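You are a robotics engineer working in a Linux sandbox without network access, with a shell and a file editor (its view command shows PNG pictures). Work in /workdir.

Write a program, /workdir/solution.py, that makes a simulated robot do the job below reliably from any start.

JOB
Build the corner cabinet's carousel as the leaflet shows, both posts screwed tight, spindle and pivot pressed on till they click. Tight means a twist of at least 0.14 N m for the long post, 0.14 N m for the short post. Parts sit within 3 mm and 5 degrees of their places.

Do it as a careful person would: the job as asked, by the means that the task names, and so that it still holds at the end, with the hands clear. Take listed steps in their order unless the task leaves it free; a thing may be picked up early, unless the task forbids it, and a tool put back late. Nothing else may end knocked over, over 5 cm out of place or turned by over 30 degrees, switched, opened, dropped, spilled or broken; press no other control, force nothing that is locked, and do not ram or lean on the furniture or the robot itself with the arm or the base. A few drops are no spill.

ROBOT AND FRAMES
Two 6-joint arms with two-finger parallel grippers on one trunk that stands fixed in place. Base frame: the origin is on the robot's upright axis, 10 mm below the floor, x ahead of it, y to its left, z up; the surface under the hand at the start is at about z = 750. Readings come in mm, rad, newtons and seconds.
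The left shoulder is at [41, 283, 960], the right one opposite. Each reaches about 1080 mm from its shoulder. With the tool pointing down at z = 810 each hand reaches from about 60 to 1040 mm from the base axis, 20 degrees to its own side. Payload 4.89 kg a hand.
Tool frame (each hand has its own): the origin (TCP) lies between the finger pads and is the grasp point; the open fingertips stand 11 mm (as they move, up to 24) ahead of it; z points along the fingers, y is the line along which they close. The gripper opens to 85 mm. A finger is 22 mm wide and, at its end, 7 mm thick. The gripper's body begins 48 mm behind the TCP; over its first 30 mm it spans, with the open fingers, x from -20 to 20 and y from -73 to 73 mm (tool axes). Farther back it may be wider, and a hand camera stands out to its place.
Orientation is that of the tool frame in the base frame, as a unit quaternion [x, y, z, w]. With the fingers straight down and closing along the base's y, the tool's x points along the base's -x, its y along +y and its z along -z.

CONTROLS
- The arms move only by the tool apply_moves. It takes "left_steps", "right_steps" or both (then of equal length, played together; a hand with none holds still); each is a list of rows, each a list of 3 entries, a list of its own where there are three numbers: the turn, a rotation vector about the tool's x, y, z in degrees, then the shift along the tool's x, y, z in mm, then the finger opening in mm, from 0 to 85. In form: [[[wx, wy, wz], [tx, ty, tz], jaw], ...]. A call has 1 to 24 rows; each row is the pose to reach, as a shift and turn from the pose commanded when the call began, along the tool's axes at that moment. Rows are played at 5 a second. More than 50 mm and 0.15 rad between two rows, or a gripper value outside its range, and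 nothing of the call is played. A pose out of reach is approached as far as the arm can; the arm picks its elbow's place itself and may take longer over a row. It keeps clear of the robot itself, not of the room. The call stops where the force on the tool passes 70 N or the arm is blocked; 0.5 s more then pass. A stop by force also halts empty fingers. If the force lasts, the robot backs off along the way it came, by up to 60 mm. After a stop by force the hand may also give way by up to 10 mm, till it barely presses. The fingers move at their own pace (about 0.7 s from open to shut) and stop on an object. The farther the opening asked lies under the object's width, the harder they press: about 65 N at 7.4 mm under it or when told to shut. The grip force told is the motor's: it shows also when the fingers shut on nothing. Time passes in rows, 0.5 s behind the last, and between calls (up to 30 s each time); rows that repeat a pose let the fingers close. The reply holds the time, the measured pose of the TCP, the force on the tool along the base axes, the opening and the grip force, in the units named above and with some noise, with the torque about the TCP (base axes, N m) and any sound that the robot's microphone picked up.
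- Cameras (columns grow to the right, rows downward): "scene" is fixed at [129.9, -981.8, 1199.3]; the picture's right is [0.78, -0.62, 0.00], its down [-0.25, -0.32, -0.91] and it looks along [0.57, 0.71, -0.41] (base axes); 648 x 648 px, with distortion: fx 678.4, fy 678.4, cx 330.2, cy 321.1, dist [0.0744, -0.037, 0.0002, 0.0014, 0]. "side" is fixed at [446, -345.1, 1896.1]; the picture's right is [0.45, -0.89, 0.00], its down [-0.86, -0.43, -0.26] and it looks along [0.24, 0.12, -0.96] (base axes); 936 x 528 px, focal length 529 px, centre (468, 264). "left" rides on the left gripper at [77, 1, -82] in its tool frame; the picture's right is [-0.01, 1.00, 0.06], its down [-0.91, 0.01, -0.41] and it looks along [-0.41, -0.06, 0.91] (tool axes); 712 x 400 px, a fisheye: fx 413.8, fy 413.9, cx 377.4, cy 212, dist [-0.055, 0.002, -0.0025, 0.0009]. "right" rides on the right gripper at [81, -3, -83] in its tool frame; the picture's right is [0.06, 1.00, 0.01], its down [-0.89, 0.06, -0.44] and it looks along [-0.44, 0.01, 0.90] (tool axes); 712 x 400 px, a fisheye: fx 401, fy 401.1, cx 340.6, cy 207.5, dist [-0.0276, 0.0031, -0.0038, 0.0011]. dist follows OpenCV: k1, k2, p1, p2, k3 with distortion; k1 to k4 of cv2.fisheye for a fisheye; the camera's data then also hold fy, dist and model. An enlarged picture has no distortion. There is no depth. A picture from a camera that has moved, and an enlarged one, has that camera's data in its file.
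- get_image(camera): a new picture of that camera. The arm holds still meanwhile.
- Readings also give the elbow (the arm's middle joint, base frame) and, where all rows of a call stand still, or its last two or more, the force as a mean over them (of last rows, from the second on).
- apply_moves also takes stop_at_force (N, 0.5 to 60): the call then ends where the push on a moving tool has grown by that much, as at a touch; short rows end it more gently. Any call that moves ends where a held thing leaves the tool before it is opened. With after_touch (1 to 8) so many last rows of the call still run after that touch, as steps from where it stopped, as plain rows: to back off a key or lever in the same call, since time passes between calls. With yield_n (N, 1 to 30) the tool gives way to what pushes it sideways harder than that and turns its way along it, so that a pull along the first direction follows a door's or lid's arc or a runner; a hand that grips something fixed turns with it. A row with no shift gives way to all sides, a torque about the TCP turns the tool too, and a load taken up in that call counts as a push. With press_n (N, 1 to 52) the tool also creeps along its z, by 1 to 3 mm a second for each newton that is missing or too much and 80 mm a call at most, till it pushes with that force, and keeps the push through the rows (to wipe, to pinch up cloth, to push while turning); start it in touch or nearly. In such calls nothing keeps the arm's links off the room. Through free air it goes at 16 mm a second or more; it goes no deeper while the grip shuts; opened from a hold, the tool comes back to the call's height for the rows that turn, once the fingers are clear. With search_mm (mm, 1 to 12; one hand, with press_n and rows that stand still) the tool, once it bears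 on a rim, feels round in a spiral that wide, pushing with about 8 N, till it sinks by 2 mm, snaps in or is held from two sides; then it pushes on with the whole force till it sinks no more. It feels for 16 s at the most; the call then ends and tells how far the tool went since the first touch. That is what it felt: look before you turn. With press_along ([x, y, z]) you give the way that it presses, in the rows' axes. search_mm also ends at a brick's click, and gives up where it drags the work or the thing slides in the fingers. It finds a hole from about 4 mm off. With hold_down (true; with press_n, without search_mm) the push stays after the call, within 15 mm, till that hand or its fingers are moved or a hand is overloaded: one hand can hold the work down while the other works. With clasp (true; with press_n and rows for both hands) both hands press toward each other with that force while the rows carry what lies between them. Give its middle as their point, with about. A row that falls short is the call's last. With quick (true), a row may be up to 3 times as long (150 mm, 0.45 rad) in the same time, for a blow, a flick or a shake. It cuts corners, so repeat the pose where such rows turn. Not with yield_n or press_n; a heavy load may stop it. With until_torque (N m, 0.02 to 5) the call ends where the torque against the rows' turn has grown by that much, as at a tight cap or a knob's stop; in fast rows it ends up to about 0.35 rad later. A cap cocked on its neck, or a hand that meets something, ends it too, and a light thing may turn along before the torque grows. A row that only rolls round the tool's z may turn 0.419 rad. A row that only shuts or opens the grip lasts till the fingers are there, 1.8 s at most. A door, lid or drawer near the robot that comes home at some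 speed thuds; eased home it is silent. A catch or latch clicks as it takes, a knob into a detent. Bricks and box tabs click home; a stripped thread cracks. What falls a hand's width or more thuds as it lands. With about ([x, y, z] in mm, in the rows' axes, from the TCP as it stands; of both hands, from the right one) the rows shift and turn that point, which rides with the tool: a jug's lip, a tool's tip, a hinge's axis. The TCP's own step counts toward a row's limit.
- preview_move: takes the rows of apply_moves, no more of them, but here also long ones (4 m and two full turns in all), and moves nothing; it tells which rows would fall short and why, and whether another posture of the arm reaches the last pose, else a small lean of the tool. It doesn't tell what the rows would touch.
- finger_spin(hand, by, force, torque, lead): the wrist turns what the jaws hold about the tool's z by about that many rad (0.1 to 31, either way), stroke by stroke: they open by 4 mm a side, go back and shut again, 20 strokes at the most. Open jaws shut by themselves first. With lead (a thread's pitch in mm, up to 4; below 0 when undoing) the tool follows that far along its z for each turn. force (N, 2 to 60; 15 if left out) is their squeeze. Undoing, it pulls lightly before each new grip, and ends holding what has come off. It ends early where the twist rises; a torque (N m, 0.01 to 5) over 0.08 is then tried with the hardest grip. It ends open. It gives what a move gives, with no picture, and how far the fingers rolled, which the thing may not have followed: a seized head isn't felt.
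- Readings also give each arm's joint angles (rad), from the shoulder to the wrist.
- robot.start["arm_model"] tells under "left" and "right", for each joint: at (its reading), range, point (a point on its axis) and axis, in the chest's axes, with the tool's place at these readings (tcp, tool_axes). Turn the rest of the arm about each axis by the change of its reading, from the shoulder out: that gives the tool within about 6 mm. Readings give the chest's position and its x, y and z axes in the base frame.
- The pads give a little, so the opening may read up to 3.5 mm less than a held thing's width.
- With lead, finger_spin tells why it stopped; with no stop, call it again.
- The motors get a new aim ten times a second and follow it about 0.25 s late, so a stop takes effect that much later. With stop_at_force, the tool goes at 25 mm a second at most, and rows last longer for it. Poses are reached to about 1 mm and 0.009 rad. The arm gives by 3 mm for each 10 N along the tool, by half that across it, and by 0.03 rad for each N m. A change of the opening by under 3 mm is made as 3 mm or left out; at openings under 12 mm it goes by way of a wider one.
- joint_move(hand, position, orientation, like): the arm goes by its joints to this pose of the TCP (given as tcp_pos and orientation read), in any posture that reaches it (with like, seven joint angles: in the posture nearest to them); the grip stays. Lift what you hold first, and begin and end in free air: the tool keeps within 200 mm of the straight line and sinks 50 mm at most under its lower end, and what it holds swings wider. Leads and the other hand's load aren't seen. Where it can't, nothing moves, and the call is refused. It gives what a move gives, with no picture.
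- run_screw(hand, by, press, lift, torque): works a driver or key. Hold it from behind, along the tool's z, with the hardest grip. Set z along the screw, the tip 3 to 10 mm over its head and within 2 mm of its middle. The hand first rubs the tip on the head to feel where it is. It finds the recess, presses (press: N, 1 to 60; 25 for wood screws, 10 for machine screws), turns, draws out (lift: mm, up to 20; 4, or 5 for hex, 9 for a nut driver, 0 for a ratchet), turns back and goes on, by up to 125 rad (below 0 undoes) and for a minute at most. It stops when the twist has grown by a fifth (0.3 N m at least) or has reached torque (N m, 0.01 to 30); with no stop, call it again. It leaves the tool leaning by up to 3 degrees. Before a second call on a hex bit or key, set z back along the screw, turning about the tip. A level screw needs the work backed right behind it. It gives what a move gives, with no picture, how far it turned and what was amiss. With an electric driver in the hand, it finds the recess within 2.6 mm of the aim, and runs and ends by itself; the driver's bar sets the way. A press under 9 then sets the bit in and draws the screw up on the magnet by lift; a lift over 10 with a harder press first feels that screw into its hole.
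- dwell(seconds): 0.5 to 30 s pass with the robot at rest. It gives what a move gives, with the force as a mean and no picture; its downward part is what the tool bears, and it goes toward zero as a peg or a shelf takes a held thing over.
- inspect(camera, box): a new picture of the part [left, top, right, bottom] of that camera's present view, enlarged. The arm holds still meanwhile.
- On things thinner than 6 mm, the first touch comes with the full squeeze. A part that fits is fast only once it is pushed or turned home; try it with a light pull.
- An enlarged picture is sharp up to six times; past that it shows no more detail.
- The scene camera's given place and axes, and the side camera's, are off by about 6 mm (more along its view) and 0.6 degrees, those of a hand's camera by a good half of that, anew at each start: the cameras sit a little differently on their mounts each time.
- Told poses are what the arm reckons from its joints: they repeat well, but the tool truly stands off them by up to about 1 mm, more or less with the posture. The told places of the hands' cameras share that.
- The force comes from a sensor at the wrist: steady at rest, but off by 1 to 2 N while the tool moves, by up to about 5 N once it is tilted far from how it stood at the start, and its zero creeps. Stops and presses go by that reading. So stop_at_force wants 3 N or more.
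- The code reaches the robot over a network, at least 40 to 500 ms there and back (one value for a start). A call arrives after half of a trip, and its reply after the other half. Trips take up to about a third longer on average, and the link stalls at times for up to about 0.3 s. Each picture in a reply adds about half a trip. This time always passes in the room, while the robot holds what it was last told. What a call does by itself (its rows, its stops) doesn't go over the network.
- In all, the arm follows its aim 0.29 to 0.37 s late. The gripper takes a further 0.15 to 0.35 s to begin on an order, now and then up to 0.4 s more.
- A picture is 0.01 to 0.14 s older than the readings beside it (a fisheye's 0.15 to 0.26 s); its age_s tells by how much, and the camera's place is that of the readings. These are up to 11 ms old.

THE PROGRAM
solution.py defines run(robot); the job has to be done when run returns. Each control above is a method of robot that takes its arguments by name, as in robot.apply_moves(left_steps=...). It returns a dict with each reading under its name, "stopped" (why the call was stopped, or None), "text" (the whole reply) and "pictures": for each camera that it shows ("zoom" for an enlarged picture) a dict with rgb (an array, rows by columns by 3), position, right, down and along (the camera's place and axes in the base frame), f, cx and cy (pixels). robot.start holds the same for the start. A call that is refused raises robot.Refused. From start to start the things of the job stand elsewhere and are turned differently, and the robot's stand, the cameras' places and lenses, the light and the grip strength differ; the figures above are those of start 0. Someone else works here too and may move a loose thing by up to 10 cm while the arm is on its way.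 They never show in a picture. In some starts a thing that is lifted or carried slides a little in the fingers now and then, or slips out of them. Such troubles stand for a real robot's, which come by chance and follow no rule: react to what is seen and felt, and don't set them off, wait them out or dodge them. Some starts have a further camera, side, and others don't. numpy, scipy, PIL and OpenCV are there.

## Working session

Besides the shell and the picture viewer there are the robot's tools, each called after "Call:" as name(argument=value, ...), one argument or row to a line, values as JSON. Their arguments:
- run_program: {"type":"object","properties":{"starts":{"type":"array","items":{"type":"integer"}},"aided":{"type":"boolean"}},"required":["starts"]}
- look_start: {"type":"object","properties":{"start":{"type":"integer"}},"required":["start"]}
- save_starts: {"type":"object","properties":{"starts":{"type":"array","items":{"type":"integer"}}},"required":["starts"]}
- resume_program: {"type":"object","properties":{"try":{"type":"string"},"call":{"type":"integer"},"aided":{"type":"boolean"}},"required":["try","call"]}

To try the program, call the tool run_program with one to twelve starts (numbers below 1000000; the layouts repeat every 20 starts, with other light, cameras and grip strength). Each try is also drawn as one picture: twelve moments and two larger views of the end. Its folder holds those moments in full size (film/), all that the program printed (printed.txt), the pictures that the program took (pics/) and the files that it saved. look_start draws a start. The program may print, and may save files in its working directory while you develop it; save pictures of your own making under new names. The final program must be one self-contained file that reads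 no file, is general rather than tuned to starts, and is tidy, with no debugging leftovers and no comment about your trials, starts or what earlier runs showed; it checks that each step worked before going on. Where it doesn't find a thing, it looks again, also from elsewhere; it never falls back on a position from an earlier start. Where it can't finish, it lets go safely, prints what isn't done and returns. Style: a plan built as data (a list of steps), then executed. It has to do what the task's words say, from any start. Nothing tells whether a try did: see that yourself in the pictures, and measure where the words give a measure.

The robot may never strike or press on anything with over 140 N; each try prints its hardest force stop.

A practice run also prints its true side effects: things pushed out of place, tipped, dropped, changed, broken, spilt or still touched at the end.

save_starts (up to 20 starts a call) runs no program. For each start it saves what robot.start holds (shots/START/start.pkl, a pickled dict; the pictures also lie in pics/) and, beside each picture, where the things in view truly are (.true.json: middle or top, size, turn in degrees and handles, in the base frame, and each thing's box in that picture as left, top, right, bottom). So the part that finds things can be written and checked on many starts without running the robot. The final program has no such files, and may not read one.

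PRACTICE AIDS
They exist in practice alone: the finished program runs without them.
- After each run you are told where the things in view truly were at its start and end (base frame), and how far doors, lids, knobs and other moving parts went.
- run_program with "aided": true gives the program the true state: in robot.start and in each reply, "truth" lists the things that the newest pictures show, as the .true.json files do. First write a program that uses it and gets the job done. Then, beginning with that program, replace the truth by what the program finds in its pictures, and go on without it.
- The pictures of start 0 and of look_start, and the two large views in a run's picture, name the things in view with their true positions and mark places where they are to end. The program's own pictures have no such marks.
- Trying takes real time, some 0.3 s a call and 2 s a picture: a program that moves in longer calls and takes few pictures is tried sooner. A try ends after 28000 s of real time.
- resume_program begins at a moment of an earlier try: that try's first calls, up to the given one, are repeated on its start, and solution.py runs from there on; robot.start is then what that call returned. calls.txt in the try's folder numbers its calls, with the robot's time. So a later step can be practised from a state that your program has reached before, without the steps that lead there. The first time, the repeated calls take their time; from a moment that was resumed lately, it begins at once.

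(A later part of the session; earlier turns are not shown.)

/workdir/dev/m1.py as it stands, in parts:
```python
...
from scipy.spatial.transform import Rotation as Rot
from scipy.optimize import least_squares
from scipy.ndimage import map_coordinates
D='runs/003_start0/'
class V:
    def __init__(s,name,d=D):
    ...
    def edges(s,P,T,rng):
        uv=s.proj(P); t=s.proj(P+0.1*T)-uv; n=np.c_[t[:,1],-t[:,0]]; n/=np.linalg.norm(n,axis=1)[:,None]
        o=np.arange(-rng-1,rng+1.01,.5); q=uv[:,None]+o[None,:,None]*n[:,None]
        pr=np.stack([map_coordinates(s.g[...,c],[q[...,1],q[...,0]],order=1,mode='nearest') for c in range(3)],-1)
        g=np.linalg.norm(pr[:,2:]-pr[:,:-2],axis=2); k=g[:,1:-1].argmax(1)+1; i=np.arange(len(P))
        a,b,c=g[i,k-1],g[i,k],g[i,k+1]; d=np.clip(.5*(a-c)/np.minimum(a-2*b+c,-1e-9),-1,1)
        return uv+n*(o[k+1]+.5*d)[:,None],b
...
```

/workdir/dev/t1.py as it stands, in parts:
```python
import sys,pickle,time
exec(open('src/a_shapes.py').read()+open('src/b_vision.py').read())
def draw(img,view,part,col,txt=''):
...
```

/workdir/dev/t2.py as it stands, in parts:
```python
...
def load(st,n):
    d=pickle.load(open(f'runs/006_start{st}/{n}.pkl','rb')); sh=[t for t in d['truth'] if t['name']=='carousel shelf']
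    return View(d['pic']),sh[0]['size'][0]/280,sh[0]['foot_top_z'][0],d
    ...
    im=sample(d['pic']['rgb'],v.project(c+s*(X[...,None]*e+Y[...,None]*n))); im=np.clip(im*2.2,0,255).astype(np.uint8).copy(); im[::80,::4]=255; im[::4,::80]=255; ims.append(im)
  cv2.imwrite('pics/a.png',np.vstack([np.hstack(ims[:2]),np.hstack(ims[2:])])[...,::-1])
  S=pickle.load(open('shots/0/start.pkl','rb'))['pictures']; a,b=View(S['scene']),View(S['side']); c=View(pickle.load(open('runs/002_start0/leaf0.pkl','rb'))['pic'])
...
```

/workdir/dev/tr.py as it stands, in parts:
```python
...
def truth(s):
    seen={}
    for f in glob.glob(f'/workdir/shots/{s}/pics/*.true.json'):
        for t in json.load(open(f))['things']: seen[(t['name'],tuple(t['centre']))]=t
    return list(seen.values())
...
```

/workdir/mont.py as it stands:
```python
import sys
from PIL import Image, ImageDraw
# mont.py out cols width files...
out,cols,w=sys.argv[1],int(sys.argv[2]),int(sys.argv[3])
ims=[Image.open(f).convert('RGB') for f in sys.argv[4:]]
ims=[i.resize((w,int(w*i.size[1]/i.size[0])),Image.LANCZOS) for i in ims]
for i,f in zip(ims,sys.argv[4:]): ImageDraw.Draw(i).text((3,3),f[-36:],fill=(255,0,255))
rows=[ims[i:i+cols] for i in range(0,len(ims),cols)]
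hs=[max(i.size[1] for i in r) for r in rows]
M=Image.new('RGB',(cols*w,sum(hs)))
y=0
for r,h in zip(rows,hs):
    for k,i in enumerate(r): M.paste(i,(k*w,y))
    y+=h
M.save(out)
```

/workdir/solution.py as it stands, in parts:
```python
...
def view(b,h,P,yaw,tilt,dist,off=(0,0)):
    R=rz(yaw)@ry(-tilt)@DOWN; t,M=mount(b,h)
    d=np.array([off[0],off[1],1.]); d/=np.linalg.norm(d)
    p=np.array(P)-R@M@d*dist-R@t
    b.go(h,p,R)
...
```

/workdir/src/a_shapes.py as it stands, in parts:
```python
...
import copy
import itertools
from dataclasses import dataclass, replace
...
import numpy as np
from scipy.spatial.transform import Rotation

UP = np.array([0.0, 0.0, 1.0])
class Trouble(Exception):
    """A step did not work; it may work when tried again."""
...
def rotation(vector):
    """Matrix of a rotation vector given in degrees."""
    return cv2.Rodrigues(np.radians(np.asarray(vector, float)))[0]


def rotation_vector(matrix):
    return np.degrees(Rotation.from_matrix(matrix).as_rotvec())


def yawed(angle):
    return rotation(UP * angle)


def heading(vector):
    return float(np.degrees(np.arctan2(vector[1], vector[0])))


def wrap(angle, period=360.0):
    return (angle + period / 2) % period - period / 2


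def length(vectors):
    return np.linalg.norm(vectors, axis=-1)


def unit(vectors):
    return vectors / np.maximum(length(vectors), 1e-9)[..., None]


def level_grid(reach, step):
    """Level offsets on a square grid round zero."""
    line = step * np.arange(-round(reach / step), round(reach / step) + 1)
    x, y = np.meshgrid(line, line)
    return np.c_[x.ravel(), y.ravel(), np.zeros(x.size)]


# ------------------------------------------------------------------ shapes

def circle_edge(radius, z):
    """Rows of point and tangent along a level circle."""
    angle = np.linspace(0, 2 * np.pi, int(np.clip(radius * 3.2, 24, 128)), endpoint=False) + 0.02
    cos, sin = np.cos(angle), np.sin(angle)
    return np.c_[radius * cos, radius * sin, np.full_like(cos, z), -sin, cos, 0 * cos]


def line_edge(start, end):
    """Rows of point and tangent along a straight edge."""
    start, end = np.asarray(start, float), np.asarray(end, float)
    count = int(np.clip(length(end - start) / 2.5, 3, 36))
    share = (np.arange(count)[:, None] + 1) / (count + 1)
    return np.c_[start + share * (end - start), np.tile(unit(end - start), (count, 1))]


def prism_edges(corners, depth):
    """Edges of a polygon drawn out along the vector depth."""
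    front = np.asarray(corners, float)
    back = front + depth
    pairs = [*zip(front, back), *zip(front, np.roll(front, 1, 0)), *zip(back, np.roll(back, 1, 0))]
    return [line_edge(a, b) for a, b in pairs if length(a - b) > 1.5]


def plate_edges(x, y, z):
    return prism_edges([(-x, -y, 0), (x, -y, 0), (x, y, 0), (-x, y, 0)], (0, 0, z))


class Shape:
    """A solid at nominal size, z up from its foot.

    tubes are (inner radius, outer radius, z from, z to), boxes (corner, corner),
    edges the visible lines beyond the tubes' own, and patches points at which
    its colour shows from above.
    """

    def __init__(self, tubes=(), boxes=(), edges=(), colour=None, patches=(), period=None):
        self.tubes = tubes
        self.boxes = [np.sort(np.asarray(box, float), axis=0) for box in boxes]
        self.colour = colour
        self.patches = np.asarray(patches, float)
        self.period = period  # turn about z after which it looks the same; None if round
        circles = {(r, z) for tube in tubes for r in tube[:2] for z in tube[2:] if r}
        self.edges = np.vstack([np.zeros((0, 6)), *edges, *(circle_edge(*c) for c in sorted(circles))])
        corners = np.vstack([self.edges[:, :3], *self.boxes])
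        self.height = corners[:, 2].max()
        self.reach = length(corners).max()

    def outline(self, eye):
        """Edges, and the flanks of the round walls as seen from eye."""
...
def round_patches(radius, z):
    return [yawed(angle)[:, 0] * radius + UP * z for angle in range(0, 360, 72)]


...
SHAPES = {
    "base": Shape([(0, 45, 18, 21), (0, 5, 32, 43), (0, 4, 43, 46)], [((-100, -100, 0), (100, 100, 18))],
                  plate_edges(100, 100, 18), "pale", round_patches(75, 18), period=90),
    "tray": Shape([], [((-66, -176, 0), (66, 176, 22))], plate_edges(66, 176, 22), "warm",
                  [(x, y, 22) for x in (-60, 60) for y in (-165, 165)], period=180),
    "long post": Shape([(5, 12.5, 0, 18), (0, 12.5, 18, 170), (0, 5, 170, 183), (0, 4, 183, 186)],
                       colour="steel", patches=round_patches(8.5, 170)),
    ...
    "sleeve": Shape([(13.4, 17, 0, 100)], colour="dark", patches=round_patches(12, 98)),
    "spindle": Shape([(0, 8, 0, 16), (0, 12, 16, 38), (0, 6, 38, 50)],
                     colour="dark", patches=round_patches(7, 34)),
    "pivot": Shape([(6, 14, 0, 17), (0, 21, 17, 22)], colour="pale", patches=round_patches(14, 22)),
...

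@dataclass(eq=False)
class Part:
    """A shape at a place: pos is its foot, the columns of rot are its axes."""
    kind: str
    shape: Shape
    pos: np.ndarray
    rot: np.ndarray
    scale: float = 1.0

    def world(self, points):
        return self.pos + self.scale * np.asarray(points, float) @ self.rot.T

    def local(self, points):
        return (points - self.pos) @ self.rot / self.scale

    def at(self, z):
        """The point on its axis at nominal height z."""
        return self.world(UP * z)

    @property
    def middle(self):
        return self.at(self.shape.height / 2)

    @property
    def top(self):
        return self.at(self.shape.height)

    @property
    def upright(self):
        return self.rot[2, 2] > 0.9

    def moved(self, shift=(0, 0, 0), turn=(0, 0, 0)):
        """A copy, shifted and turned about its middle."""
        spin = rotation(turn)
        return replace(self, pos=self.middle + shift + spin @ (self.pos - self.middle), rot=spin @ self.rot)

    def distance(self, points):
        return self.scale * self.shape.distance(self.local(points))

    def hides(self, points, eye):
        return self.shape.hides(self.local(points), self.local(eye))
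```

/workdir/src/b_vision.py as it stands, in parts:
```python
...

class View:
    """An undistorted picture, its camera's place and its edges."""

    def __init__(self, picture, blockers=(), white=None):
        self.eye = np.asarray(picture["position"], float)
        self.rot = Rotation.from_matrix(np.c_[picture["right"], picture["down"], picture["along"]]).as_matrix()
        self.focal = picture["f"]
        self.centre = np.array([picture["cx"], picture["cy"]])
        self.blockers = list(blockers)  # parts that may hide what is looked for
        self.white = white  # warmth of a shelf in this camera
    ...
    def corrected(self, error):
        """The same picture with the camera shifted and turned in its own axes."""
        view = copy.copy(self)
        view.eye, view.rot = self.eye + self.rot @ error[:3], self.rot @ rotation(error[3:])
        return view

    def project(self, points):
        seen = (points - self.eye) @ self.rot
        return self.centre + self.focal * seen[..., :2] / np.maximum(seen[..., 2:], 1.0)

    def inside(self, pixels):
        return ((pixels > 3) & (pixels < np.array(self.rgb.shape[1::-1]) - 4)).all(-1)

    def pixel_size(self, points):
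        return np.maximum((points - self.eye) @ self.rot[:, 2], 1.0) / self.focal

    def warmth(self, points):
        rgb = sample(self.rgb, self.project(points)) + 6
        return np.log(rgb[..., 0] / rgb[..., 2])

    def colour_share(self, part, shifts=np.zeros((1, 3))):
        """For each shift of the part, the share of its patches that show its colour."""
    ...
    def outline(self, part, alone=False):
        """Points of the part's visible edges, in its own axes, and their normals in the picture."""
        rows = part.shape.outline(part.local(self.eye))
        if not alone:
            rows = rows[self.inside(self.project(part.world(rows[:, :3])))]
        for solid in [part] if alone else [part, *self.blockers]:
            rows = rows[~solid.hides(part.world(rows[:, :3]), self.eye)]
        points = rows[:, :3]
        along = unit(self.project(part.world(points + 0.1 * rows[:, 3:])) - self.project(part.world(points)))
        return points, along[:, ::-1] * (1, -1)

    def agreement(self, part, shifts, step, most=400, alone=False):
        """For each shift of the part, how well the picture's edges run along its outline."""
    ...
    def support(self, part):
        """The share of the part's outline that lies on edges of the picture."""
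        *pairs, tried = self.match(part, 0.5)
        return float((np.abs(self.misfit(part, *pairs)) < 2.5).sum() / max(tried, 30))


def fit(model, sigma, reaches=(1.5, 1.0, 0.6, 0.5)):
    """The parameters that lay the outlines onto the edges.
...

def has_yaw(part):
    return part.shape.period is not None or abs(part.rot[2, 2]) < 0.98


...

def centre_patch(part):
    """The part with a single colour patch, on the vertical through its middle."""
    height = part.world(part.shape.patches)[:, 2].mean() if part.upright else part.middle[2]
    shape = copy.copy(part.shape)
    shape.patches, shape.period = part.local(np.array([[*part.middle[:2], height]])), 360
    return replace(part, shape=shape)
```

```bash
cd /workdir && python3 - <<'E'
import re
s=open('src/a_shapes.py').read()
s=s.replace("from scipy.spatial.transform import Rotation\n","from scipy.optimize import least_squares\nfrom scipy.spatial.distance import cdist\nfrom scipy.spatial.transform import Rotation\n")
s=s.replace('''    return np.c_[x.ravel(), y.ravel(), np.zeros(x.size)]

''','''    return np.c_[x.ravel(), y.ravel(), np.zeros(x.size)]


def spaced(low, high, step):
    """Even steps from low to high, none longer than step."""
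    return np.linspace(low, high, int(np.ceil(abs(high - low) / step)) + 1)


@dataclass(eq=False)
class Pose:
    """A place, and axes as the columns of rot."""
    pos: np.ndarray
    rot: np.ndarray

    def shifted(self, shift):
        return replace(self, pos=self.pos + shift)

    def turned(self, turn, about):
        spin = rotation(turn)
        return replace(self, pos=about + spin @ (self.pos - about), rot=spin @ self.rot)

    def carried(self, source, target):
        """Where it gets to by riding on a frame that moves from source to target."""
        spin = target.rot @ source.rot.T
        return replace(self, pos=target.pos + spin @ (self.pos - source.pos), rot=spin @ self.rot)

    def put(self, other):
        self.pos, self.rot = other.pos, other.rot


ORIGIN = Pose(np.zeros(3), np.eye(3))

''',1)
s=s.replace('''class Shape:
    """A solid''','''def box_skin(low, high):
    """Points all over a box."""
    points = np.stack(np.meshgrid(*(spaced(a, b, 8) for a, b in zip(low, high))), -1).reshape(-1, 3)
    return points[((points == low) | (points == high)).any(1)]


def tube_skin(inner, outer, low, high):
    """Points all over a tube, short of its bore."""
    rings = {(r, z) for r in spaced(inner, outer, 15)[1:] for z in (low, high)}
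    rings |= {(outer, z) for z in spaced(low, high, 12)}
    return np.vstack([circle_edge(*ring)[::2, :3] for ring in sorted(rings)])


class Shape:
    """A solid''',1)
s=s.replace('''        corners = np.vstack([self.edges[:, :3], *self.boxes])
        self.height = corners[:, 2].max()
        self.reach = length(corners).max()
''','''        self.skin = np.vstack([*(tube_skin(*tube) for tube in tubes), *(box_skin(*box) for box in self.boxes)])
        self.height = self.skin[:, 2].max()
        self.radius = length(self.skin - UP * self.height / 2).max()
''')
s=s.replace('''    "tray": Shape([], [((-66, -176, 0), (66, 176, 22))], plate_edges(66, 176, 22), "warm",
                  [(x, y, 22) for x in (-60, 60) for y in (-165, 165)], period=180),
''','''    "tray": Shape([], [((-70, -185, 0), (70, 185, 22))], plate_edges(70, 185, 22), "warm",
                  [(x, y, 22) for x in (-60, 60) for y in (-165, 0, 165)], period=180),
    "leaflet": Shape([], [((-150, -210, 0), (150, 210, 3))], plate_edges(150, 210, 3), "pale",
                     [(x, y, 3) for x in (-145, -60) for y in (-205, 205)], period=180),
''')
s=s.replace('''Shape([(0, 8, 0, 16), (0, 12, 16, 38), (0, 6, 38, 50)],
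                     colour="dark", patches=round_patches(7, 34))''','''Shape([(0, 7.8, 0, 16), (0, 12, 16, 40), (0, 6, 40, 52.5)],
                     colour="dark", patches=round_patches(7, 36))''')
i=s.index('@dataclass(eq=False)\nclass Part')
s=s[:i]+'''@dataclass(eq=False)
class Part(Pose):
    """A shape at a place; pos is its foot, and so much of it is sunk out of sight."""
    kind: str
    shape: Shape
    scale: float = 1.0
    sunk: float = 0.0

    def world(self, points):
        return self.pos + self.scale * np.asarray(points, float) @ self.rot.T

    def local(self, points):
        return (points - self.pos) @ self.rot / self.scale

    def at(self, z):
        """The point on its axis at nominal height z."""
        return self.world(UP * z)

    @property
    def middle(self):
        return self.at(self.shape.height / 2)

    @property
    def top(self):
        return self.at(self.shape.height)

    @property
    def radius(self):
        return self.scale * self.shape.radius

    @property
    def upright(self):
        return self.rot[2, 2] > 0.9

    def moved(self, shift=(0, 0, 0), turn=(0, 0, 0)):
        """A copy, turned about its middle and shifted."""
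        return self.turned(turn, self.middle).shifted(shift)

    def distance(self, points):
        return self.scale * self.shape.distance(self.local(points))

    def hides(self, points, eye):
        if not len(points) or length(np.cross(unit(points - eye), self.middle - eye)).min() > self.radius:
            return np.zeros(len(points), bool)
        return self.shape.hides(self.local(points), self.local(eye))
'''
open('src/a_shapes.py','w').write(s)

v=open('src/b_vision.py').read()
v=v.replace('''        rows = part.shape.outline(part.local(self.eye))
        if not alone:
            rows = rows[self.inside(self.project(part.world(rows[:, :3])))]
        for solid in [part] if alone else [part, *self.blockers]:
            rows = rows[~solid.hides(part.world(rows[:, :3]), self.eye)]
''','''        rows = part.shape.outline(part.local(self.eye))
        rows = rows[rows[:, 2] >= part.sunk - 0.01]
        if not alone:
            rows = rows[self.shows(part.world(rows[:, :3]))]
        rows = rows[~part.hides(part.world(rows[:, :3]), self.eye)]
''')
v=v.replace('''    def pixel_size(self, points):''','''    def shows(self, points):
        return self.inside(self.project(points)) & in_sight(points, self.eye, self.blockers)

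    def pixel_size(self, points):''')
v=v.replace('''class View:
    """An und''','''def in_sight(points, eye, blockers):
    """Which of the points none of the blockers hides from eye."""
    free = np.ones(len(points), bool)
    for solid in blockers:
        free[free] = ~solid.hides(points[free], eye)
    return free


class View:
    """An und''')
i=v.index('def has_yaw')
v=v[:i]+'''def turn_shows(part, axis=UP):
    """Whether a turn about axis changes the part's looks."""
    return part.shape.period is not None or abs(part.rot[:, 2] @ axis) < 0.98


def turn_step(part, step, axis=UP):
    """The turn about axis that moves the part's ends by about step."""
    ends = part.world(part.shape.skin) - part.middle
    return np.degrees(1.5 * step / length(np.cross(ends, axis)).max())


def settle(views, part, rise=0.05, lean=0.01, reaches=(1.5, 1.0, 0.6, 0.5)):
    """Fit a part that is nearly in place; rise and lean are how uncertain its height and tilt are."""
    sigma = [5, 5, rise, lean, lean, 5 if turn_shows(part) else 0.01]
    x = fit(lambda x: [(view, part.moved(x[:3], x[3:])) for view in views], sigma, reaches)
    return part.moved(x[:3], x[3:])


def snap(views, part, reach, swing=0.0, plane=np.eye(3)):
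    """Find a part that has slid by up to reach, and turned by up to swing, in the x-y plane of these axes."""
    finest = max(0.4, 0.8 * views[0].pixel_size(part.middle))
    axis = plane[:, 2]
    while True:
        step = max(reach / 10, finest)
        turn = turn_step(part, step, axis)
        count = int(np.ceil(swing / turn)) if turn_shows(part, axis) else 0
        options = [part.moved(turn=axis * turn * i) for i in range(-count, count + 1)]
        shifts = level_grid(reach, step) @ plane.T
        scores = np.array([sum(view.agreement(option, shifts, step) for view in views) for option in options])
        best = np.unravel_index(scores.argmax(), scores.shape)
        part = options[best[0]].shifted(shifts[best[1]])
        if step <= finest:
            return part
        reach, swing = 2 * step, min(swing, 1.5 * turn)


def hunt(view, model, reach, count, allowed=lambda places: True):
    """The likeliest parts, with their support, that rest as model does at allowed places within reach of it."""
    step = max(1.2, 2 * view.pixel_size(model.middle), model.radius / 40)
    swing = turn_step(model, 1.3 * step)
    turns = np.arange(0, model.shape.period if model.upright else 360, swing) if turn_shows(model) else [0]
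    cell = level_grid(22 * step, step)
    hits = []
    for offset in level_grid(reach, 45 * step):
        part = model.shifted(offset)
        near = cell[view.shows(part.top + cell) & (length(offset + cell) < reach)]
        if len(near) and turn_shows(model) and model.radius < 100:
            near = near[view.colour_share(centre_patch(part), near) > 0]
        if len(near):
            near = near[np.ones(len(near), bool) & allowed(part.middle + near)]
        for turn in turns if len(near) else []:
            option = part.moved(turn=UP * turn)
            shifts = near[view.colour_share(option, near) > 0.55]
            if len(shifts):
                scores = view.agreement(option, shifts, step, most=80, alone=True)
                hits += [(scores[i], option, shifts[i]) for i in np.argsort(-scores)[:25]]
    places, found = np.zeros((0, 3)), []
    for _, option, shift in sorted(hits, key=lambda hit: -hit[0])[:3000]:
        if len(found) < count and not (length(places - option.pos - shift) < 8 + 2 * step).any():
            places = np.vstack([places, option.pos + shift])
            found.append(settle([view], snap([view], option.shifted(shift), 2 * step, swing), reaches=(1, 0.5)))
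    rated = [(view.support(part), part) for part in found if view.colour_share(part)[0] > 0.55]
    return sorted(rated, key=lambda pair: -pair[0])


'''+v[v.index('def centre_patch'):]
open('src/b_vision.py','w').write(v)
E
cat > src/c_arm.py <<'E'


# -------------------------------------------------------------------- arms

DOWN = np.diag([-1.0, 1.0, -1.0])
WIDEST = 85.0
ROLL_LIMIT = 168.0
BODY = Shape(tubes=[(0, 39, -165, -98)], boxes=[((20, -19, -116), (95, 19, -82)), ((-54, -20, -122), (-20, 20, -85))])


def attitude(yaw, tilt, lean=0.0):
    """Tool axes with the fingers tilted from straight down toward the heading yaw, the camera under them."""
    return Rotation.from_euler("ZYX", (yaw, -tilt, lean), degrees=True).as_matrix() @ DOWN


def angles(pose):
    """Yaw, tilt and lean of a tool pose."""
    return Rotation.from_matrix(pose.rot @ DOWN).as_euler("ZYX", degrees=True) * (1, -1, 1)


def sweep(start, end, step, laps=0, turn=7.5):
    """Tool poses on the straight way from start to end, yawing by laps more full turns."""
    first = angles(start)
    change = wrap(angles(end) - first) + (360 * laps, 0, 0)
    count = int(np.ceil(max(length(end.pos - start.pos) / step, length(change) / turn, 1)))
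    return [Pose(start.pos + share * (end.pos - start.pos), attitude(*(first + share * change)))
            for share in np.arange(1, count + 1) / count]


def fingertip(opening):
    """How far the fingertips stand ahead of the TCP."""
    return np.sqrt(57.15 ** 2 - (opening / 2 - 5.8) ** 2) - 32.8


@functools.lru_cache(None)
def fingers(opening):
    """Pads, finger links and palm in the tool's axes; the pads come first."""
    half, tip = opening / 2, fingertip(opening)
    boxes = [((-11, half, tip - 38), (11, half + 7.5, tip)),
             ((-8, half + 7.5, tip - 38), (8, half + 12, tip - 16)),
             ((-18, half + 3, -50), (18, half + 29, tip - 41)),
             ((-18, 0, -100), (18, max(60, half + 29), -50))]
    return Shape(boxes=[np.multiply(box, (1, side, 1)) for box in boxes for side in (1, -1)])


@functools.lru_cache(None)
def hand_balls(opening):
    """Rows of centre and radius that cover the hand, in the tool's axes."""
    points = np.vstack([fingers(opening).skin, BODY.skin])
    pads = sum(len(box_skin(*box)) for box in fingers(opening).boxes[:2])
    return np.c_[points, np.where(np.arange(len(points)) < pads, 0.0, 3.0)]


class Arm:
    """One arm with its gripper and camera."""

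    def __init__(self, robot, side):
        self.robot, self.side, self.reply = robot, side, robot.start
        model = robot.start["arm_model"][side]
        points, across = np.array(model["point"]), np.array(model["axis"][1])
        self.shoulder = robot.start["chest position"] + points[0] @ np.array(robot.start["chest axes"])
        self.offset = (points[6] - points[0]) @ across
        self.upper, self.fore = length(np.cross(np.diff(points[[0, 3, 4]], axis=0), across))
        self.wrist, self.hand = length(points[6] - points[5]), length(model["tcp"] - points[6])
        self.lens = robot.start["pictures"][side]
        first = View(self.lens)
        self.camera = Pose(first.eye, first.rot).carried(self.pose, ORIGIN)
        self.camera_error = np.zeros(6)
        self.white = None
        self.aim = self.pose  # the commanded pose, which rows start from
        self.jaw = min(WIDEST, self.read("opening"))
        self.load = None  # the held part, in the tool's axes

    def read(self, name):
        return np.asarray(self.reply[f"{self.side}_{name}"], float)

    @property
    def pose(self):
        return Pose(self.read("tcp_pos"), Rotation.from_quat(self.read("orientation")).as_matrix())

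    @property
    def opening(self):
        return float(np.clip(self.read("opening"), 0, WIDEST))

    def bearing(self, point):
        """The yaw at which the wrist is in the middle of its range over point."""
        way = point - self.shoulder
        return heading(way) - np.degrees(np.arcsin(np.clip(self.offset / length(way[:2]), -1, 1)))

    def wrist_axes(self, pose):
        """The wrist's centre and the axes of its first and second joint."""
        centre = pose.pos - self.hand * pose.rot[:, 2]
        across = yawed(self.bearing(centre))[:, 1]
        return centre, across, unit(np.cross(pose.rot[:, 2], across))

    def roll(self, pose):
        """The last joint's angle, which grows with the yaw."""
        x, y, _ = self.wrist_axes(pose)[2] @ pose.rot
        return heading((-x, -y))

    def links(self, pose):
        """Rows of centre and radius that cover the arm with the tool at pose; None if it can't get there."""
        centre, across, bend = self.wrist_axes(pose)
        knuckle = centre - self.wrist * bend
        wrist = knuckle - self.offset * across
        span = length(wrist - self.shoulder)
        if (not 200 < span < self.upper + self.fore - 8 or length((centre - self.shoulder)[:2]) < 240
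                or abs(pose.rot[:, 2] @ across) > 0.92 or abs(self.roll(pose)) > ROLL_LIMIT):
            return None
        along = (self.upper ** 2 - self.fore ** 2 + span ** 2) / (2 * span)
        way = unit(wrist - self.shoulder)
        elbow = self.shoulder + way * along + np.cross(way, across) * np.sqrt(self.upper ** 2 - along ** 2)
        bones = [(elbow, wrist, 55), (wrist, knuckle, 52), (knuckle - 20 * bend, centre, 50),
                 (centre - 20 * pose.rot[:, 2], centre + 70 * pose.rot[:, 2], 46)]
        return np.vstack([np.c_[np.linspace(a, b, 9), np.full(9, radius)] for a, b, radius in bones])

    def balls(self, pose, opening, load):
        """Rows of centre and radius that cover hand, load and arm; None if it can't get there."""
        links = self.links(pose)
        if links is None:
            return None
        balls = hand_balls(round(opening))
        if load is not None:
            balls = np.vstack([balls, np.pad(load.world(load.shape.skin), ((0, 0), (0, 1)))])
        return np.vstack([np.c_[pose.pos + balls[:, :3] @ pose.rot.T, balls[:, 3]], links])

    def solids(self, pose):
        """The fingers and the load, with the tool at pose."""
        things = [Part(ORIGIN.pos, ORIGIN.rot, "fingers", fingers(round(self.opening))), self.load]
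        return [thing.carried(ORIGIN, pose) for thing in things if thing is not None]

    def call(self, name, **arguments):
        reply = getattr(self.robot, name)(**arguments)
        if f"{self.side}_tcp_pos" in reply:
            self.reply = reply
        return reply

    def play(self, poses, jaw=None, **options):
        """Go through the poses, one a row; gives why the arm stopped short, or None."""
        self.jaw = self.jaw if jaw is None else float(np.clip(jaw, 0, WIDEST))
        for first in range(0, len(poses), 24):
            batch = poses[first:first + 24]
            steps = [pose.carried(self.aim, ORIGIN) for pose in batch]
            rows = [[rotation_vector(step.rot).tolist(), step.pos.tolist(), float(self.jaw)] for step in steps]
            reply = self.call("apply_moves", **{f"{self.side}_steps": rows}, **options)
            stopped = reply["stopped"] or ("out of reach" if "out of reach" in reply["text"] else None)
            self.aim = self.pose if stopped else batch[-1]
            if stopped:
                return stopped
        return None

    def glide(self, poses, jaw=None):
        """Go through poses in free air."""
        stopped = self.play(poses, jaw)
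        if stopped:
            raise Trouble(f"the {self.side} arm was stopped: {stopped}")
        # At rest in free air the tool is where it is commanded, but for noise.
        share = 0.3 if length(self.pose.pos - self.aim.pos) < 2 else 1.0
        turn = rotation_vector(self.pose.rot @ self.aim.rot.T)
        self.aim = self.aim.turned(share * turn, self.aim.pos).shifted(share * (self.pose.pos - self.aim.pos))

    def set_jaw(self, jaw):
        self.play([self.aim] * 2, jaw)

    def viewpoint(self, point, yaw, tilt, distance):
        """The tool pose from which the camera sees point, clear of the fingers, at this distance."""
        rot = attitude(yaw, tilt)
        return Pose(point - rot @ (self.camera.pos + self.camera.rot @ unit(np.array([0, -0.1, 1])) * distance), rot)

    def look(self, point, radius, blockers=()):
        """An enlarged picture of what is within radius of point."""
        camera = self.camera.carried(ORIGIN, self.pose)
        way = (point - camera.pos) @ camera.rot
        angle = np.arctan2(length(way[:2]), way[2])
        angle *= 1 + self.lens["dist"] @ angle ** np.array([2, 4, 6, 8])
        middle = (self.lens["cx"], self.lens["cy"]) + self.lens["f"] * angle * unit(way[:2])
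        half = max(30, self.lens["f"] * np.arctan(radius / length(way)))
        size = self.lens["rgb"].shape[1::-1]
        middle = np.clip(middle, 0, size)
        box = np.clip([middle - half, middle + half], 0, size).astype(int).ravel().tolist()
        picture = self.call("inspect", camera=self.side, box=box)["pictures"]["zoom"]
        return View(picture, [*blockers, *self.solids(self.pose)], self.white).corrected(self.camera_error)
E
sed -i 's/^import itertools/import functools\nimport itertools/' src/a_shapes.py
cat > build.py <<'E'
import sys,glob
s=''.join(open(f).read() for f in sorted(glob.glob('src/*.py')))
for extra in sys.argv[1:]: s+='\n\n'+open(f'dev/{extra}.py').read()
compile(s,'solution.py','exec')
open('solution.py','w').write(s); print(len(s.splitlines()),'lines')
E
cat > dev/lib.py <<'E'
import glob,pickle,sys,time,json,os
_s=''.join(open(f).read() for f in sorted(glob.glob('/workdir/src/*.py')))
open('/tmp/all.py','w').write(_s)
exec(compile(_s,'/tmp/all.py','exec'))
np.set_printoptions(suppress=True,precision=2,linewidth=200)
def draw(img,view,part,col,txt=''):
    P,_=view.outline(part)
    for u in view.project(part.world(P)): cv2.circle(img,tuple((u*16).round().astype(int)),8,col,-1,cv2.LINE_AA,4)
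    if txt: cv2.putText(img,txt,tuple(np.clip(view.project(part.top),-999,999).astype(int)+[8,0]),0,.4,col,1,cv2.LINE_AA)
def onz(v,uv,z):
    d=v.rot@np.r_[(np.array(uv)-v.centre)/v.focal,1]; return v.eye+d*(z-v.eye[2])/d[2]
def montage(ims,cols,name='pics/a.png',w=None):
    if w: ims=[cv2.resize(i,(w,i.shape[0]*w//i.shape[1]),interpolation=cv2.INTER_AREA) for i in ims]
    while len(ims)%cols: ims=ims+[ims[0]*0]
    cv2.imwrite('/workdir/'+name,np.vstack([np.hstack(ims[i:i+cols]) for i in range(0,len(ims),cols)])[...,::-1])
E
python3 - <<'E'
import sys; sys.path.insert(0,'dev')
from lib import *
class R: start=pickle.load(open('shots/0/start.pkl','rb'))
for h in('left','right'):
    a=Arm(R,h); print(a.shoulder,a.offset,a.upper,a.fore,a.wrist,a.hand,a.links(a.pose)[[0,8,17,26]],R.start[h+'_elbow'],a.roll(a.pose),np.degrees(R.start[h+'_joint angles'][6]),angles(a.pose),len(hand_balls(60)))
    print(a.roll(Pose(a.pose.pos,attitude(30,0))),attitude(0,30)[:,2],angles(Pose(0,attitude(20,30,2))))
print({k:len(s.skin) for k,s in SHAPES.items()})
E
head -30 runs/004_start0/calls.txt; ls runs/006_start1/pics; cat runs/006_start1/pics/*2_zoom.json | head -c 600
```

```text
[ 60.07 419.78 960.2 ] -134.11756 424.9684171292885 391.9194877967468 141.410112792544 142.00028168986145 [[  78.61  417.18 1384.76   55.  ]
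 [ 432.54  367.69 1223.88   55.  ]
 [ 413.97  234.87 1223.88   52.  ]
 [ 554.02  215.28 1224.2    50.  ]] [88.9, 409.0, 1383.9] 7.845636487442187 7.792226013779197 [-0.11  0.11 -0.11] 1864
37.986920700190886 [ 0.5   0.   -0.87] [20. 30.  2.]
[  59.73 -420.22  960.2 ] 133.95984 424.98261451499127 391.995325147816 141.44970837721795 142.00014084500054 [[  73.49 -417.19 1384.95   55.  ]
 [ 422.61 -340.18 1224.18   55.  ]
 [ 393.75 -209.37 1224.18   52.  ]
 [ 531.88 -178.9  1223.9    50.  ]] [83.0, -407.9, 1383.9] -12.553281256968468 12.490479933851946 [-0.11 -0.11 -0.  ] 1864
17.5544199577775 [ 0.5   0.   -0.87] [20. 30.  2.]
{'base': 1872, 'tray': 2084, 'leaflet': 4212, 'long post': 400, 'short post': 220, 'bearing': 84, 'lock ring': 170, 'sleeve': 270, 'spindle': 129, 'pivot': 168, 'shelf': 1940, 'divider': 326}
1 3.2 s apply_moves
2 6.1 s apply_moves
3 7.4 s apply_moves
4 9.1 s apply_moves
5 10.2 s apply_moves
6 11.9 s apply_moves
7 13.6 s apply_moves
8 17.0 s apply_moves
9 19.1 s apply_moves
10 19.4 s inspect
11 19.9 s inspect
12 24.2 s apply_moves
13 25.3 s apply_moves
14 25.6 s inspect
15 27.7 s apply_moves
16 29.6 s apply_moves
17 29.9 s inspect
18 92.4 s finger_spin
19 92.7 s inspect
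20 152.1 s finger_spin
21 152.4 s inspect
22 165.2 s finger_spin
23 165.5 s inspect
24 178.4 s finger_spin
25 178.7 s inspect
26 191.9 s finger_spin
27 192.2 s inspect
000_left.json
000_left.png
000_right.json
000_right.png
000_scene.json
000_scene.png
000_side.json
000_side.png
002_zoom.json
002_zoom.png
004_zoom.json
004_zoom.png
007_zoom.json
007_zoom.png
008_zoom.json
008_zoom.png
009_zoom.json
009_zoom.png
011_zoom.json
011_zoom.png
012_zoom.json
012_zoom.png
014_zoom.json
014_zoom.png
{"position": [373.2, 217.5, 1284.6], "right": [0.0097, 0.9991, -0.0409], "down": [0.9055, 0.0086, 0.4241], "along": [0.4241, -0.0412, -0.9047], "f": 222.2, "cx": 334.4, "cy": 410.9, "age_s": 0.236}{"position": [742.7, -323.8, 1205.9], "right": [-0.2076, 0.9766, -0.0555], "down": [0.844, 0.2075, 0.4944], "along": [0.4943, 0.0558, -0.8675], "f": 800.9, "cx": 652.5, "cy": 485.1, "age_s": 0.241}
```

```bash
cd /workdir && python3 - <<'E'
s=open('src/c_arm.py').read()
s=s.replace('''        self.wrist, self.hand = length(points[6] - points[5]), length(model["tcp"] - points[6])
''','''        self.wrist, self.hand = np.abs(np.array(model["axis"][5:]) @ (model["tcp"] - points[5]))
''')
open('src/c_arm.py','w').write(s)
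E
cat > src/d_bench.py <<'E'


# ------------------------------------------------- the bench and ways over it

NEAR = 40.0  # clearances beyond this are all as good


class Bench:
    """What is known to be on the bench, and how to move the arms over it."""

    def __init__(self, robot):
        self.arms = [Arm(robot, "left"), Arm(robot, "right")]
        self.level, self.scale = 745.0, 1.0  # both are measured in the survey
        self.forward = 0.0  # heading toward the back of the bench
        self.fixtures = []  # trays and leaflet
        self.loose = []  # parts still to be built in
        self.built = []  # the carousel so far, base first

    @property
    def parts(self):
        return self.fixtures + self.loose + self.built

    def of_kind(self, *kinds):
        return [part for part in self.parts if part.kind in kinds]

    def other(self, arm):
        return self.arms[1 - self.arms.index(arm)]

    def arms_for(self, point):
        """Both arms, the nearer first."""
        return sorted(self.arms, key=lambda arm: length(point - arm.shoulder))

    def model(self, kind, pos, rot=np.eye(3), sunk=0.0):
        return Part(np.asarray(pos, float), rot, kind, SHAPES[kind], self.scale, sunk)

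    def room(self, arm, pose, opening=None, load=None, ignore=()):
        """The least clearance of arm, hand and load with the tool at pose; below zero if that won't do."""
        balls = arm.balls(pose, arm.opening if opening is None else opening, load or arm.load)
        if balls is None:
            return -np.inf
        centres, radii = balls[:, :3], balls[:, 3]
        gaps = [NEAR, (centres[:, 2] - radii).min() - self.level]
        for part in self.parts:
            near = length(centres - part.middle) < part.radius + radii + NEAR
            if part.upright:
                near &= centres[:, 2] < part.top[2] + radii + NEAR
            if near.any() and part not in ignore:
                gaps.append((part.distance(centres[near]) - radii[near]).min())
        other = self.other(arm)
        theirs = other.balls(other.aim, other.opening, other.load)
        if theirs is not None and length(other.aim.pos - pose.pos) < 800:
            ours, theirs = (rows[(rows[:, 3] > 9) | (np.arange(len(rows)) % 13 == 0)] for rows in (balls, theirs))
            gaps.append((cdist(ours[:, :3], theirs[:, :3]) - ours[:, 3:] - theirs[:, 3]).min() - 15)
        return min(gaps)

    def route(self, arm, goal):
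        """Tool poses that lead to goal well clear of everything, or None."""
        start = arm.aim
        ends = [(pose, self.room(arm, pose)) for pose in (start, goal)]
        home = np.append(arm.shoulder[:2] + unit((goal.pos - arm.shoulder)[:2]) * 560, 0)
        lowest = max(start.pos[2], goal.pos[2])
        far = length((goal.pos - start.pos)[:2]) > 160
        if far:
            lowest = max(lowest, self.level + 150)

        def wanted(pose):
            return min(25, *(room - 3 + 0.2 * length(pose.pos - end.pos) for end, room in ends))

        def vias():
            if not far:
                yield []
            for lift, pull in sorted(itertools.product((0, 50, 110, 190, 280), (0, 0.25, 0.6, 1)),
                                     key=lambda option: option[0] + 250 * option[1]):
                places = (end.pos + pull * (home - end.pos) for end in (start, goal))
                yield [Pose(np.append(place[:2], lowest + lift), end.rot) for place, end in zip(places, (start, goal))]

        for between in vias():
            poses = []
            for first, last in itertools.pairwise([start, *between, goal]):
                if length(last.pos - first.pos) > 0.01 or last.rot is not first.rot:
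                    laps = round((arm.roll(last) - arm.roll(first) - wrap(angles(last) - angles(first))[0]) / 360)
                    poses += sweep(first, last, 45 if arm.load is None else 32, laps) + [last]
            order = np.argsort(np.arange(len(poses)) * 0.618 % 1)
            if all(self.room(arm, poses[i]) >= wanted(poses[i]) for i in order):
                return poses or [goal]
        return None

    def travel(self, arm, goal, jaw=None):
        poses = self.route(arm, goal)
        if poses is None:
            raise Trouble(f"no clear way for the {arm.side} arm")
        arm.glide(poses, jaw)

    def park(self, arm):
        """Put the arm out of the way, on its own side."""
        place = np.array([arm.shoulder[0] + 330, arm.shoulder[1] * 1.25, self.level + 400])
        if length(arm.aim.pos - place) > 20:
            self.travel(arm, Pose(place, attitude(arm.bearing(place), 0)))

    def best_viewpoint(self, arm, point, distance, subject, tilts, taken=()):
        """A pose near the present one that shows subject at point, from another side than the views taken."""
        marks = point[None]
        if subject is not None:
            marks = subject.world(subject.shape.edges[:, :3][subject.shape.edges[:, 2] >= subject.sunk])
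            marks = marks[np.argsort(length(marks - point))[:120:3]]
        options = []
        for turn, tilt, stretch in itertools.product(range(-150, 151, 15), tilts, (1, 1.3, 1.7)):
            pose = arm.viewpoint(point, arm.bearing(point) + turn, tilt, distance * stretch)
            eye = arm.camera.carried(ORIGIN, pose).pos
            if all(unit(eye - point) @ unit(view.eye - point) < 0.85 for view in taken):
                effort = length(pose.pos - arm.aim.pos) / 6 + abs(arm.roll(pose) - arm.roll(arm.aim))
                options.append((effort + abs(turn) / 2 + abs(tilt) + 250 * (stretch - 1), pose, eye))
        best, least = None, np.inf
        blockers = [part for part in self.parts if part is not subject]
        for cost, pose, eye in sorted(options, key=lambda option: option[0]):
            if cost < least and self.room(arm, pose) > 12:
                cost += 400 * (1 - in_sight(marks, eye, blockers + arm.solids(pose)).mean())
                if cost < least:
                    best, least = pose, cost
        return best

    def watch(self, arm, point, radius, subject=None, count=2, tilts=(0, 18, 36, 50)):
        """Pictures of what is within radius of point, from count different sides."""
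        views = []
        for _ in range(count):
            pose = self.best_viewpoint(arm, point, max(210, 2.4 * radius), subject, tilts, views)
            if pose is None:
                break
            self.travel(arm, pose)
            views.append(arm.look(point, radius, [part for part in self.parts if part is not subject]))
        if not views:
            raise Trouble(f"the {arm.side} camera can't get a view")
        return views
E
cat > src/e_survey.py <<'E'


# ------------------------------------------------------------------ survey

STOCK = {"divider": 8, "lock ring": 2, "bearing": 2, "sleeve": 1, "pivot": 1,
         "long post": 1, "spindle": 1, "short post": 1}
PLAIN_SHELF = Shape(SHAPES["shelf"].tubes[:2], colour="pale", patches=SHAPES["shelf"].patches)
HUB = Shape(SHAPES["shelf"].tubes[:1])


def overview(bench, arm, turn=0.0):
    """A picture of the whole bench from high up."""
    place = np.array([arm.shoulder[0] + 390, 0.6 * arm.shoulder[1], bench.level + 450])
    bench.travel(arm, Pose(place, attitude(turn, 10)), WIDEST)
    return arm.look(place + (100, 0, -450), 480)


def spot_shelves(bench):
    """Rough places of the two shelves, the left one first."""
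    found = []
    for turn, arm in itertools.product((0, 25, -25), bench.arms):
        view = overview(bench, arm, turn)
        for scale in (0.91, 0.95, 0.99, 1.03, 1.07):
            model = Part(np.append(arm.aim.pos[:2], bench.level), np.eye(3), "shelf", PLAIN_SHELF, scale)
            found += hunt(view, model, 900, 3)
        found.sort(key=lambda pair: -pair[0])
        shelves = [part for support, part in found if support > 0.45]
        shelves = shelves[:1] + [part for part in shelves if length(part.pos - shelves[0].pos) > 250][:1]
        if len(shelves) == 2 and arm is bench.arms[1]:
            return sorted(shelves, key=lambda part: -part.pos[1])
    raise Trouble("the shelves were not found")


def calibrate(bench, arm, rough):
    """Measure a shelf from many sides, and with it how the camera truly sits on the hand."""
    sides = [(0, -15, 430), (0, 30, 240), (0, 0, 200), (-80, 0, 200), (-45, 30, 260), (-80, 0, 380),
             (80, 0, 380), (80, 0, 200), (45, 30, 260)]
    arm.camera_error = np.zeros(6)
    views, pixels = [], []
    for turn, tilt, distance in sides:
        pose = arm.viewpoint(rough.top, arm.bearing(rough.top) + turn, tilt, distance)
        if bench.room(arm, pose) > 20 and bench.route(arm, pose):
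            bench.travel(arm, pose)
            views.append(arm.look(rough.top, 170 if distance > 300 else 60))
            if len(views) == 1:
                rough = snap(views, rough, 120)
            pixels.append(views[-1].project(snap(views[-1:], replace(rough, shape=HUB), 30).top))
    if len(views) < 5:
        raise Trouble("too few views of a shelf")

    def hub_misfit(x):
        misfits = [view.corrected(x[:6]).project(rough.top + x[6:]) - pixel for view, pixel in zip(views, pixels)]
        return np.append(misfits, x[:6] / (4, 4, 6, 0.5, 0.5, 0.5))

    first = least_squares(hub_misfit, np.zeros(9), loss="soft_l1", f_scale=3).x
    trial = [view.corrected(first[:6]) for view in views]

    def shelf_at(scale, yaw, shift=first[6:]):
        return Part(rough.top + shift - UP * HUB.height * scale, yawed(yaw), "shelf", SHAPES["shelf"], scale)

    def likeness(shelf):
        return sum(view.agreement(shelf, np.zeros((1, 3)), 1.5)[0] for view in trial)

    scale = max(np.arange(0.86, 1.12, 0.005), key=lambda s: likeness(replace(shelf_at(s, 0), shape=PLAIN_SHELF)))
    yaw = max(np.arange(0, 90, 1.0), key=lambda angle: likeness(shelf_at(scale, angle)))

    def solved(x):
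        return first[:6] + x[:6], shelf_at(scale + x[9] / 100, yaw + x[10], first[6:] + x[6:9])

    arm.camera_error, shelf = solved(fit(lambda x: [(view.corrected(solved(x)[0]), solved(x)[1]) for view in views],
                                         [3, 3, 3, 0.4, 0.4, 0.4, 5, 5, 5, 2, 3], (2, 1.5, 1, 0.6, 0.5)))
    views = [view.corrected(arm.camera_error) for view in views]
    if min(view.support(shelf) for view in views) < 0.35:
        raise Trouble("the views of a shelf don't agree")
    arm.white = float(np.percentile(views[0].warmth(shelf.pos + level_grid(80, 10)), 30))
    return shelf
E
cat > dev/hooks.py <<'E'
# ---- dev hooks
import pickle, time, traceback
_LOG=open('log.txt','w',buffering=1); np.set_printoptions(suppress=True,precision=2,linewidth=220)
_S=dict(n=0,t=0,truth=[],views=[])
def log(*a): print(f"[{_S['n']} {_S['t']:.0f}]",*[round(float(x),2) if isinstance(x,(float,np.floating)) else x for x in a],file=_LOG)
_call=Arm.call
def call(self,name,**k):
    r=_call(self,name,**k); _S['n']+=1; _S['t']=r.get('t',_S['t'])
    if r.get('truth'): _S['truth']=r['truth']
    if name=='inspect': _S['pic']=r['pictures']['zoom']
    else:
        rows=k.get(self.side+'_steps',[]); o={a:b for a,b in k.items() if not a.endswith('steps')}
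        extra=[l for l in r['text'].split('\n') if not l.startswith(('left_','right_','chest','t:'))]
        log(' ',self.side[0],len(rows),o or '',self.pose.pos,angles(self.pose).round(1),'F',self.read('force'),'T',self.read('ft_torque'),'o',self.read('opening'),self.read('grip_force'),r['stopped'] or '',extra or '')
    return r
Arm.call=call
_look=Arm.look
def look(self,*a,**k):
    v=_look(self,*a,**k); v.n=_S['n']; v.side=self.side
    _S['views'].append(dict(n=v.n,side=self.side,pose=(self.pose.pos,self.pose.rot),opening=self.opening,err=self.camera_error,white=self.white,truth=_S['truth']))
    return v
Arm.look=look
def plain(p): return dict(kind=p.kind,pos=p.pos,rot=p.rot,scale=p.scale,sunk=p.sunk)
def dump(bench,name='state.pkl'):
    pickle.dump(dict(level=bench.level,scale=bench.scale,forward=bench.forward,views=_S['views'],
        **{k:[plain(p) for p in getattr(bench,k)] for k in('fixtures','loose','built')},
        arms=[dict(err=a.camera_error,white=a.white) for a in bench.arms]),open(name,'wb'))
_NAMES={'shelf':'carousel shelf','base':'carousel base','divider':'shelf divider','bearing':'thrust bearing','lock ring':'lock ring','sleeve':'spacer sleeve'}
def vs_truth(p):
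    T=[t for t in _S['truth'] if t['name']==_NAMES.get(p.kind)]
    if not T: return ''
    t=min(T,key=lambda t:length(t['centre']-p.middle))
    return f"err {(p.middle-t['centre']).round(1)} yaw {wrap(heading(p.rot[:,0])-t['yaw'],90) if p.shape.period else 0:.1f} tilt {t['tilt']}"
E
cat > dev/e6.py <<'E'
def run(robot):
    bench=Bench(robot)
    try:
        t=time.process_time(); shelves=spot_shelves(bench); log('rough',[(p.pos,p.scale) for p in shelves],time.process_time()-t)
        for arm,rough in zip(bench.arms,shelves):
            bench.park(bench.other(arm)); t=time.process_time()
            sh=calibrate(bench,arm,rough); log('CAL',arm.camera_error,sh.pos,round(sh.scale*280,1),vs_truth(sh),arm.white,time.process_time()-t); bench.loose.append(sh)
        a,b=bench.loose; bench.level=(a.pos[2]+b.pos[2])/2; bench.scale=(a.scale+b.scale)/2; bench.forward=heading(a.pos-b.pos)-90
        for arm,sg in zip(bench.arms[::-1],(-1,1)):
            bench.park(bench.other(arm))
            mid=(a.pos+b.pos)/2
            P=mid+yawed(bench.forward)@(0,0,0); bench.travel(arm,arm.viewpoint(P,bench.forward,-10,520)); arm.look(P,260)
            P=mid+yawed(bench.forward)@(400,0,80); bench.travel(arm,arm.viewpoint(P,bench.forward,25,520)); arm.look(P,400)
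            P=mid+yawed(bench.forward)@(250,sg*250,0)
            bench.travel(arm,arm.viewpoint(P,bench.forward,0,480)); arm.look(P,290)
            for k in(-1,1): arm.look(P+yawed(bench.forward)@(0,k*110,0),170)
    except Exception: log(traceback.format_exc()); print('failed')
    dump(bench)
E
python3 --version; python3 build.py hooks e6
```

```text
Python 3.13.15
969 lines
```

Call:
run_program(
  starts=[12],
  aided=true,
)

```text
start 12: the program ran to its end; ended at 124 s after 59 calls; force stops 0; side effects: none; picture: runs/007_start12/film.png
truly, at the start (base frame, mm): carousel base middle [538.0, -29.0, 766.0], turned -122.0 degrees; thrust bearing middle [736.0, 311.0, 769.0], turned 6.0 degrees; carousel shelf middle [472.0, 260.0, 763.0], turned -93.0 degrees; shelf divider middle [805.0, 131.0, 773.0], turned -169.0 degrees; shelf divider middle [798.0, 166.0, 773.0], turned -169.0 degrees; shelf divider middle [791.0, 201.0, 773.0], turned -169.0 degrees; shelf divider middle [784.0, 236.0, 773.0], turned -169.0 degrees; lock ring middle [808.0, 315.0, 770.0], turned -159.0 degrees; spacer sleeve middle [693.0, 216.0, 791.0], turned 8.0 degrees; thrust bearing middle [868.0, -273.0, 769.0], turned 79.0 degrees; carousel shelf middle [594.0, -377.0, 763.0], turned -76.0 degrees; shelf divider middle [819.0, -92.0, 773.0], turned -152.0 degrees; shelf divider middle [836.0, -124.0, 773.0], turned -152.0 degrees; shelf divider middle [852.0, -156.0, 773.0], turned -152.0 degrees; shelf divider middle [869.0, -187.0, 773.0], turned -152.0 degrees; lock ring middle [934.0, -233.0, 770.0], turned 98.0 degrees
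truly, at the end (base frame, mm): carousel base middle [538.0, -29.0, 766.0], turned -122.0 degrees; thrust bearing middle [736.0, 311.0, 769.0], turned 6.0 degrees; carousel shelf middle [472.0, 260.0, 763.0], turned -93.0 degrees; shelf divider middle [805.0, 131.0, 773.0], turned -169.0 degrees; shelf divider middle [798.0, 166.0, 773.0], turned -169.0 degrees; shelf divider middle [791.0, 201.0, 773.0], turned -169.0 degrees; shelf divider middle [784.0, 236.0, 773.0], turned -169.0 degrees; lock ring middle [808.0, 315.0, 770.0], turned -159.0 degrees; spacer sleeve middle [693.0, 216.0, 791.0], turned 8.0 degrees; thrust bearing middle [868.0, -273.0, 769.0], turned 79.0 degrees; carousel shelf middle [594.0, -377.0, 763.0], turned -76.0 degrees; shelf divider middle [819.0, -92.0, 773.0], turned -152.0 degrees; shelf divider middle [836.0, -124.0, 773.0], turned -152.0 degrees; shelf divider middle [852.0, -156.0, 773.0], turned -152.0 degrees; shelf divider middle [869.0, -187.0, 773.0], turned -152.0 degrees; lock ring middle [934.0, -233.0, 770.0], turned 98.0 degrees
```

```bash
cd /workdir && grep -v "^\[[0-9 ]*\]   [lr] " runs/007_start12/log.txt; tail -4 runs/007_start12/log.txt; python3 mont.py pics/a.png 6 260 runs/007_start12/pics/*zoom.png
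```

```text
[4 11] rough [(array([473.14, 255.79, 745.  ]), 0.95), (array([ 598.57, -380.58,  745.  ]), 0.95)] 9.45
[23 46] CAL [ 0.57 -0.46  6.39  0.13  0.33  0.05] [473.23 260.16 744.18] 260.7 err [ 1.2  0.2 -0.2] yaw -0.1 tilt 0 0.17 9.81
[42 88] CAL [-1.08 -3.11 11.95  0.39  0.05  0.17] [ 594.43 -377.09  744.38] 261.1 err [ 0.4 -0.1  0. ] yaw -0.3 tilt 0 0.1 9.86
[51 112]   r 13  [ 390.6 -525.8 1144.3] [-40.2  -0.    0. ] F [ 0.4 -0.1 -0.1] T [ 0.01  0.06 -0.01] o 85.2 0.1  ["right joints allow a turn about the tool's z of: [2.967, -2.967]"]
[52 117]   l 18  [ 552.8  -84.2 1167.6] [11.  -9.9  0.1] F [-0.2  0.8  0. ] T [-0.13  0.01  0.  ] o 85.2 0.0  ["left joints allow a turn about the tool's z of: [3.665, -2.269]"]
[54 120]   l 6  [ 704.4  -55.2 1179.8] [10.7 24.8 -0.1] F [-0.4 -0.1 -0.6] T [ 0.   -0.12  0.  ] o 85.2 0.0  ["left joints allow a turn about the tool's z of: [3.665, -2.269]"]
[56 123]   l 10  [ 689.8  197.9 1125.9] [10.8  0.1 -0. ] F [-0.2  0.  -0.1] T [-0.01 -0.02  0.  ] o 85.2 0.1  ["left joints allow a turn about the tool's z of: [3.316, -2.618]"]
```

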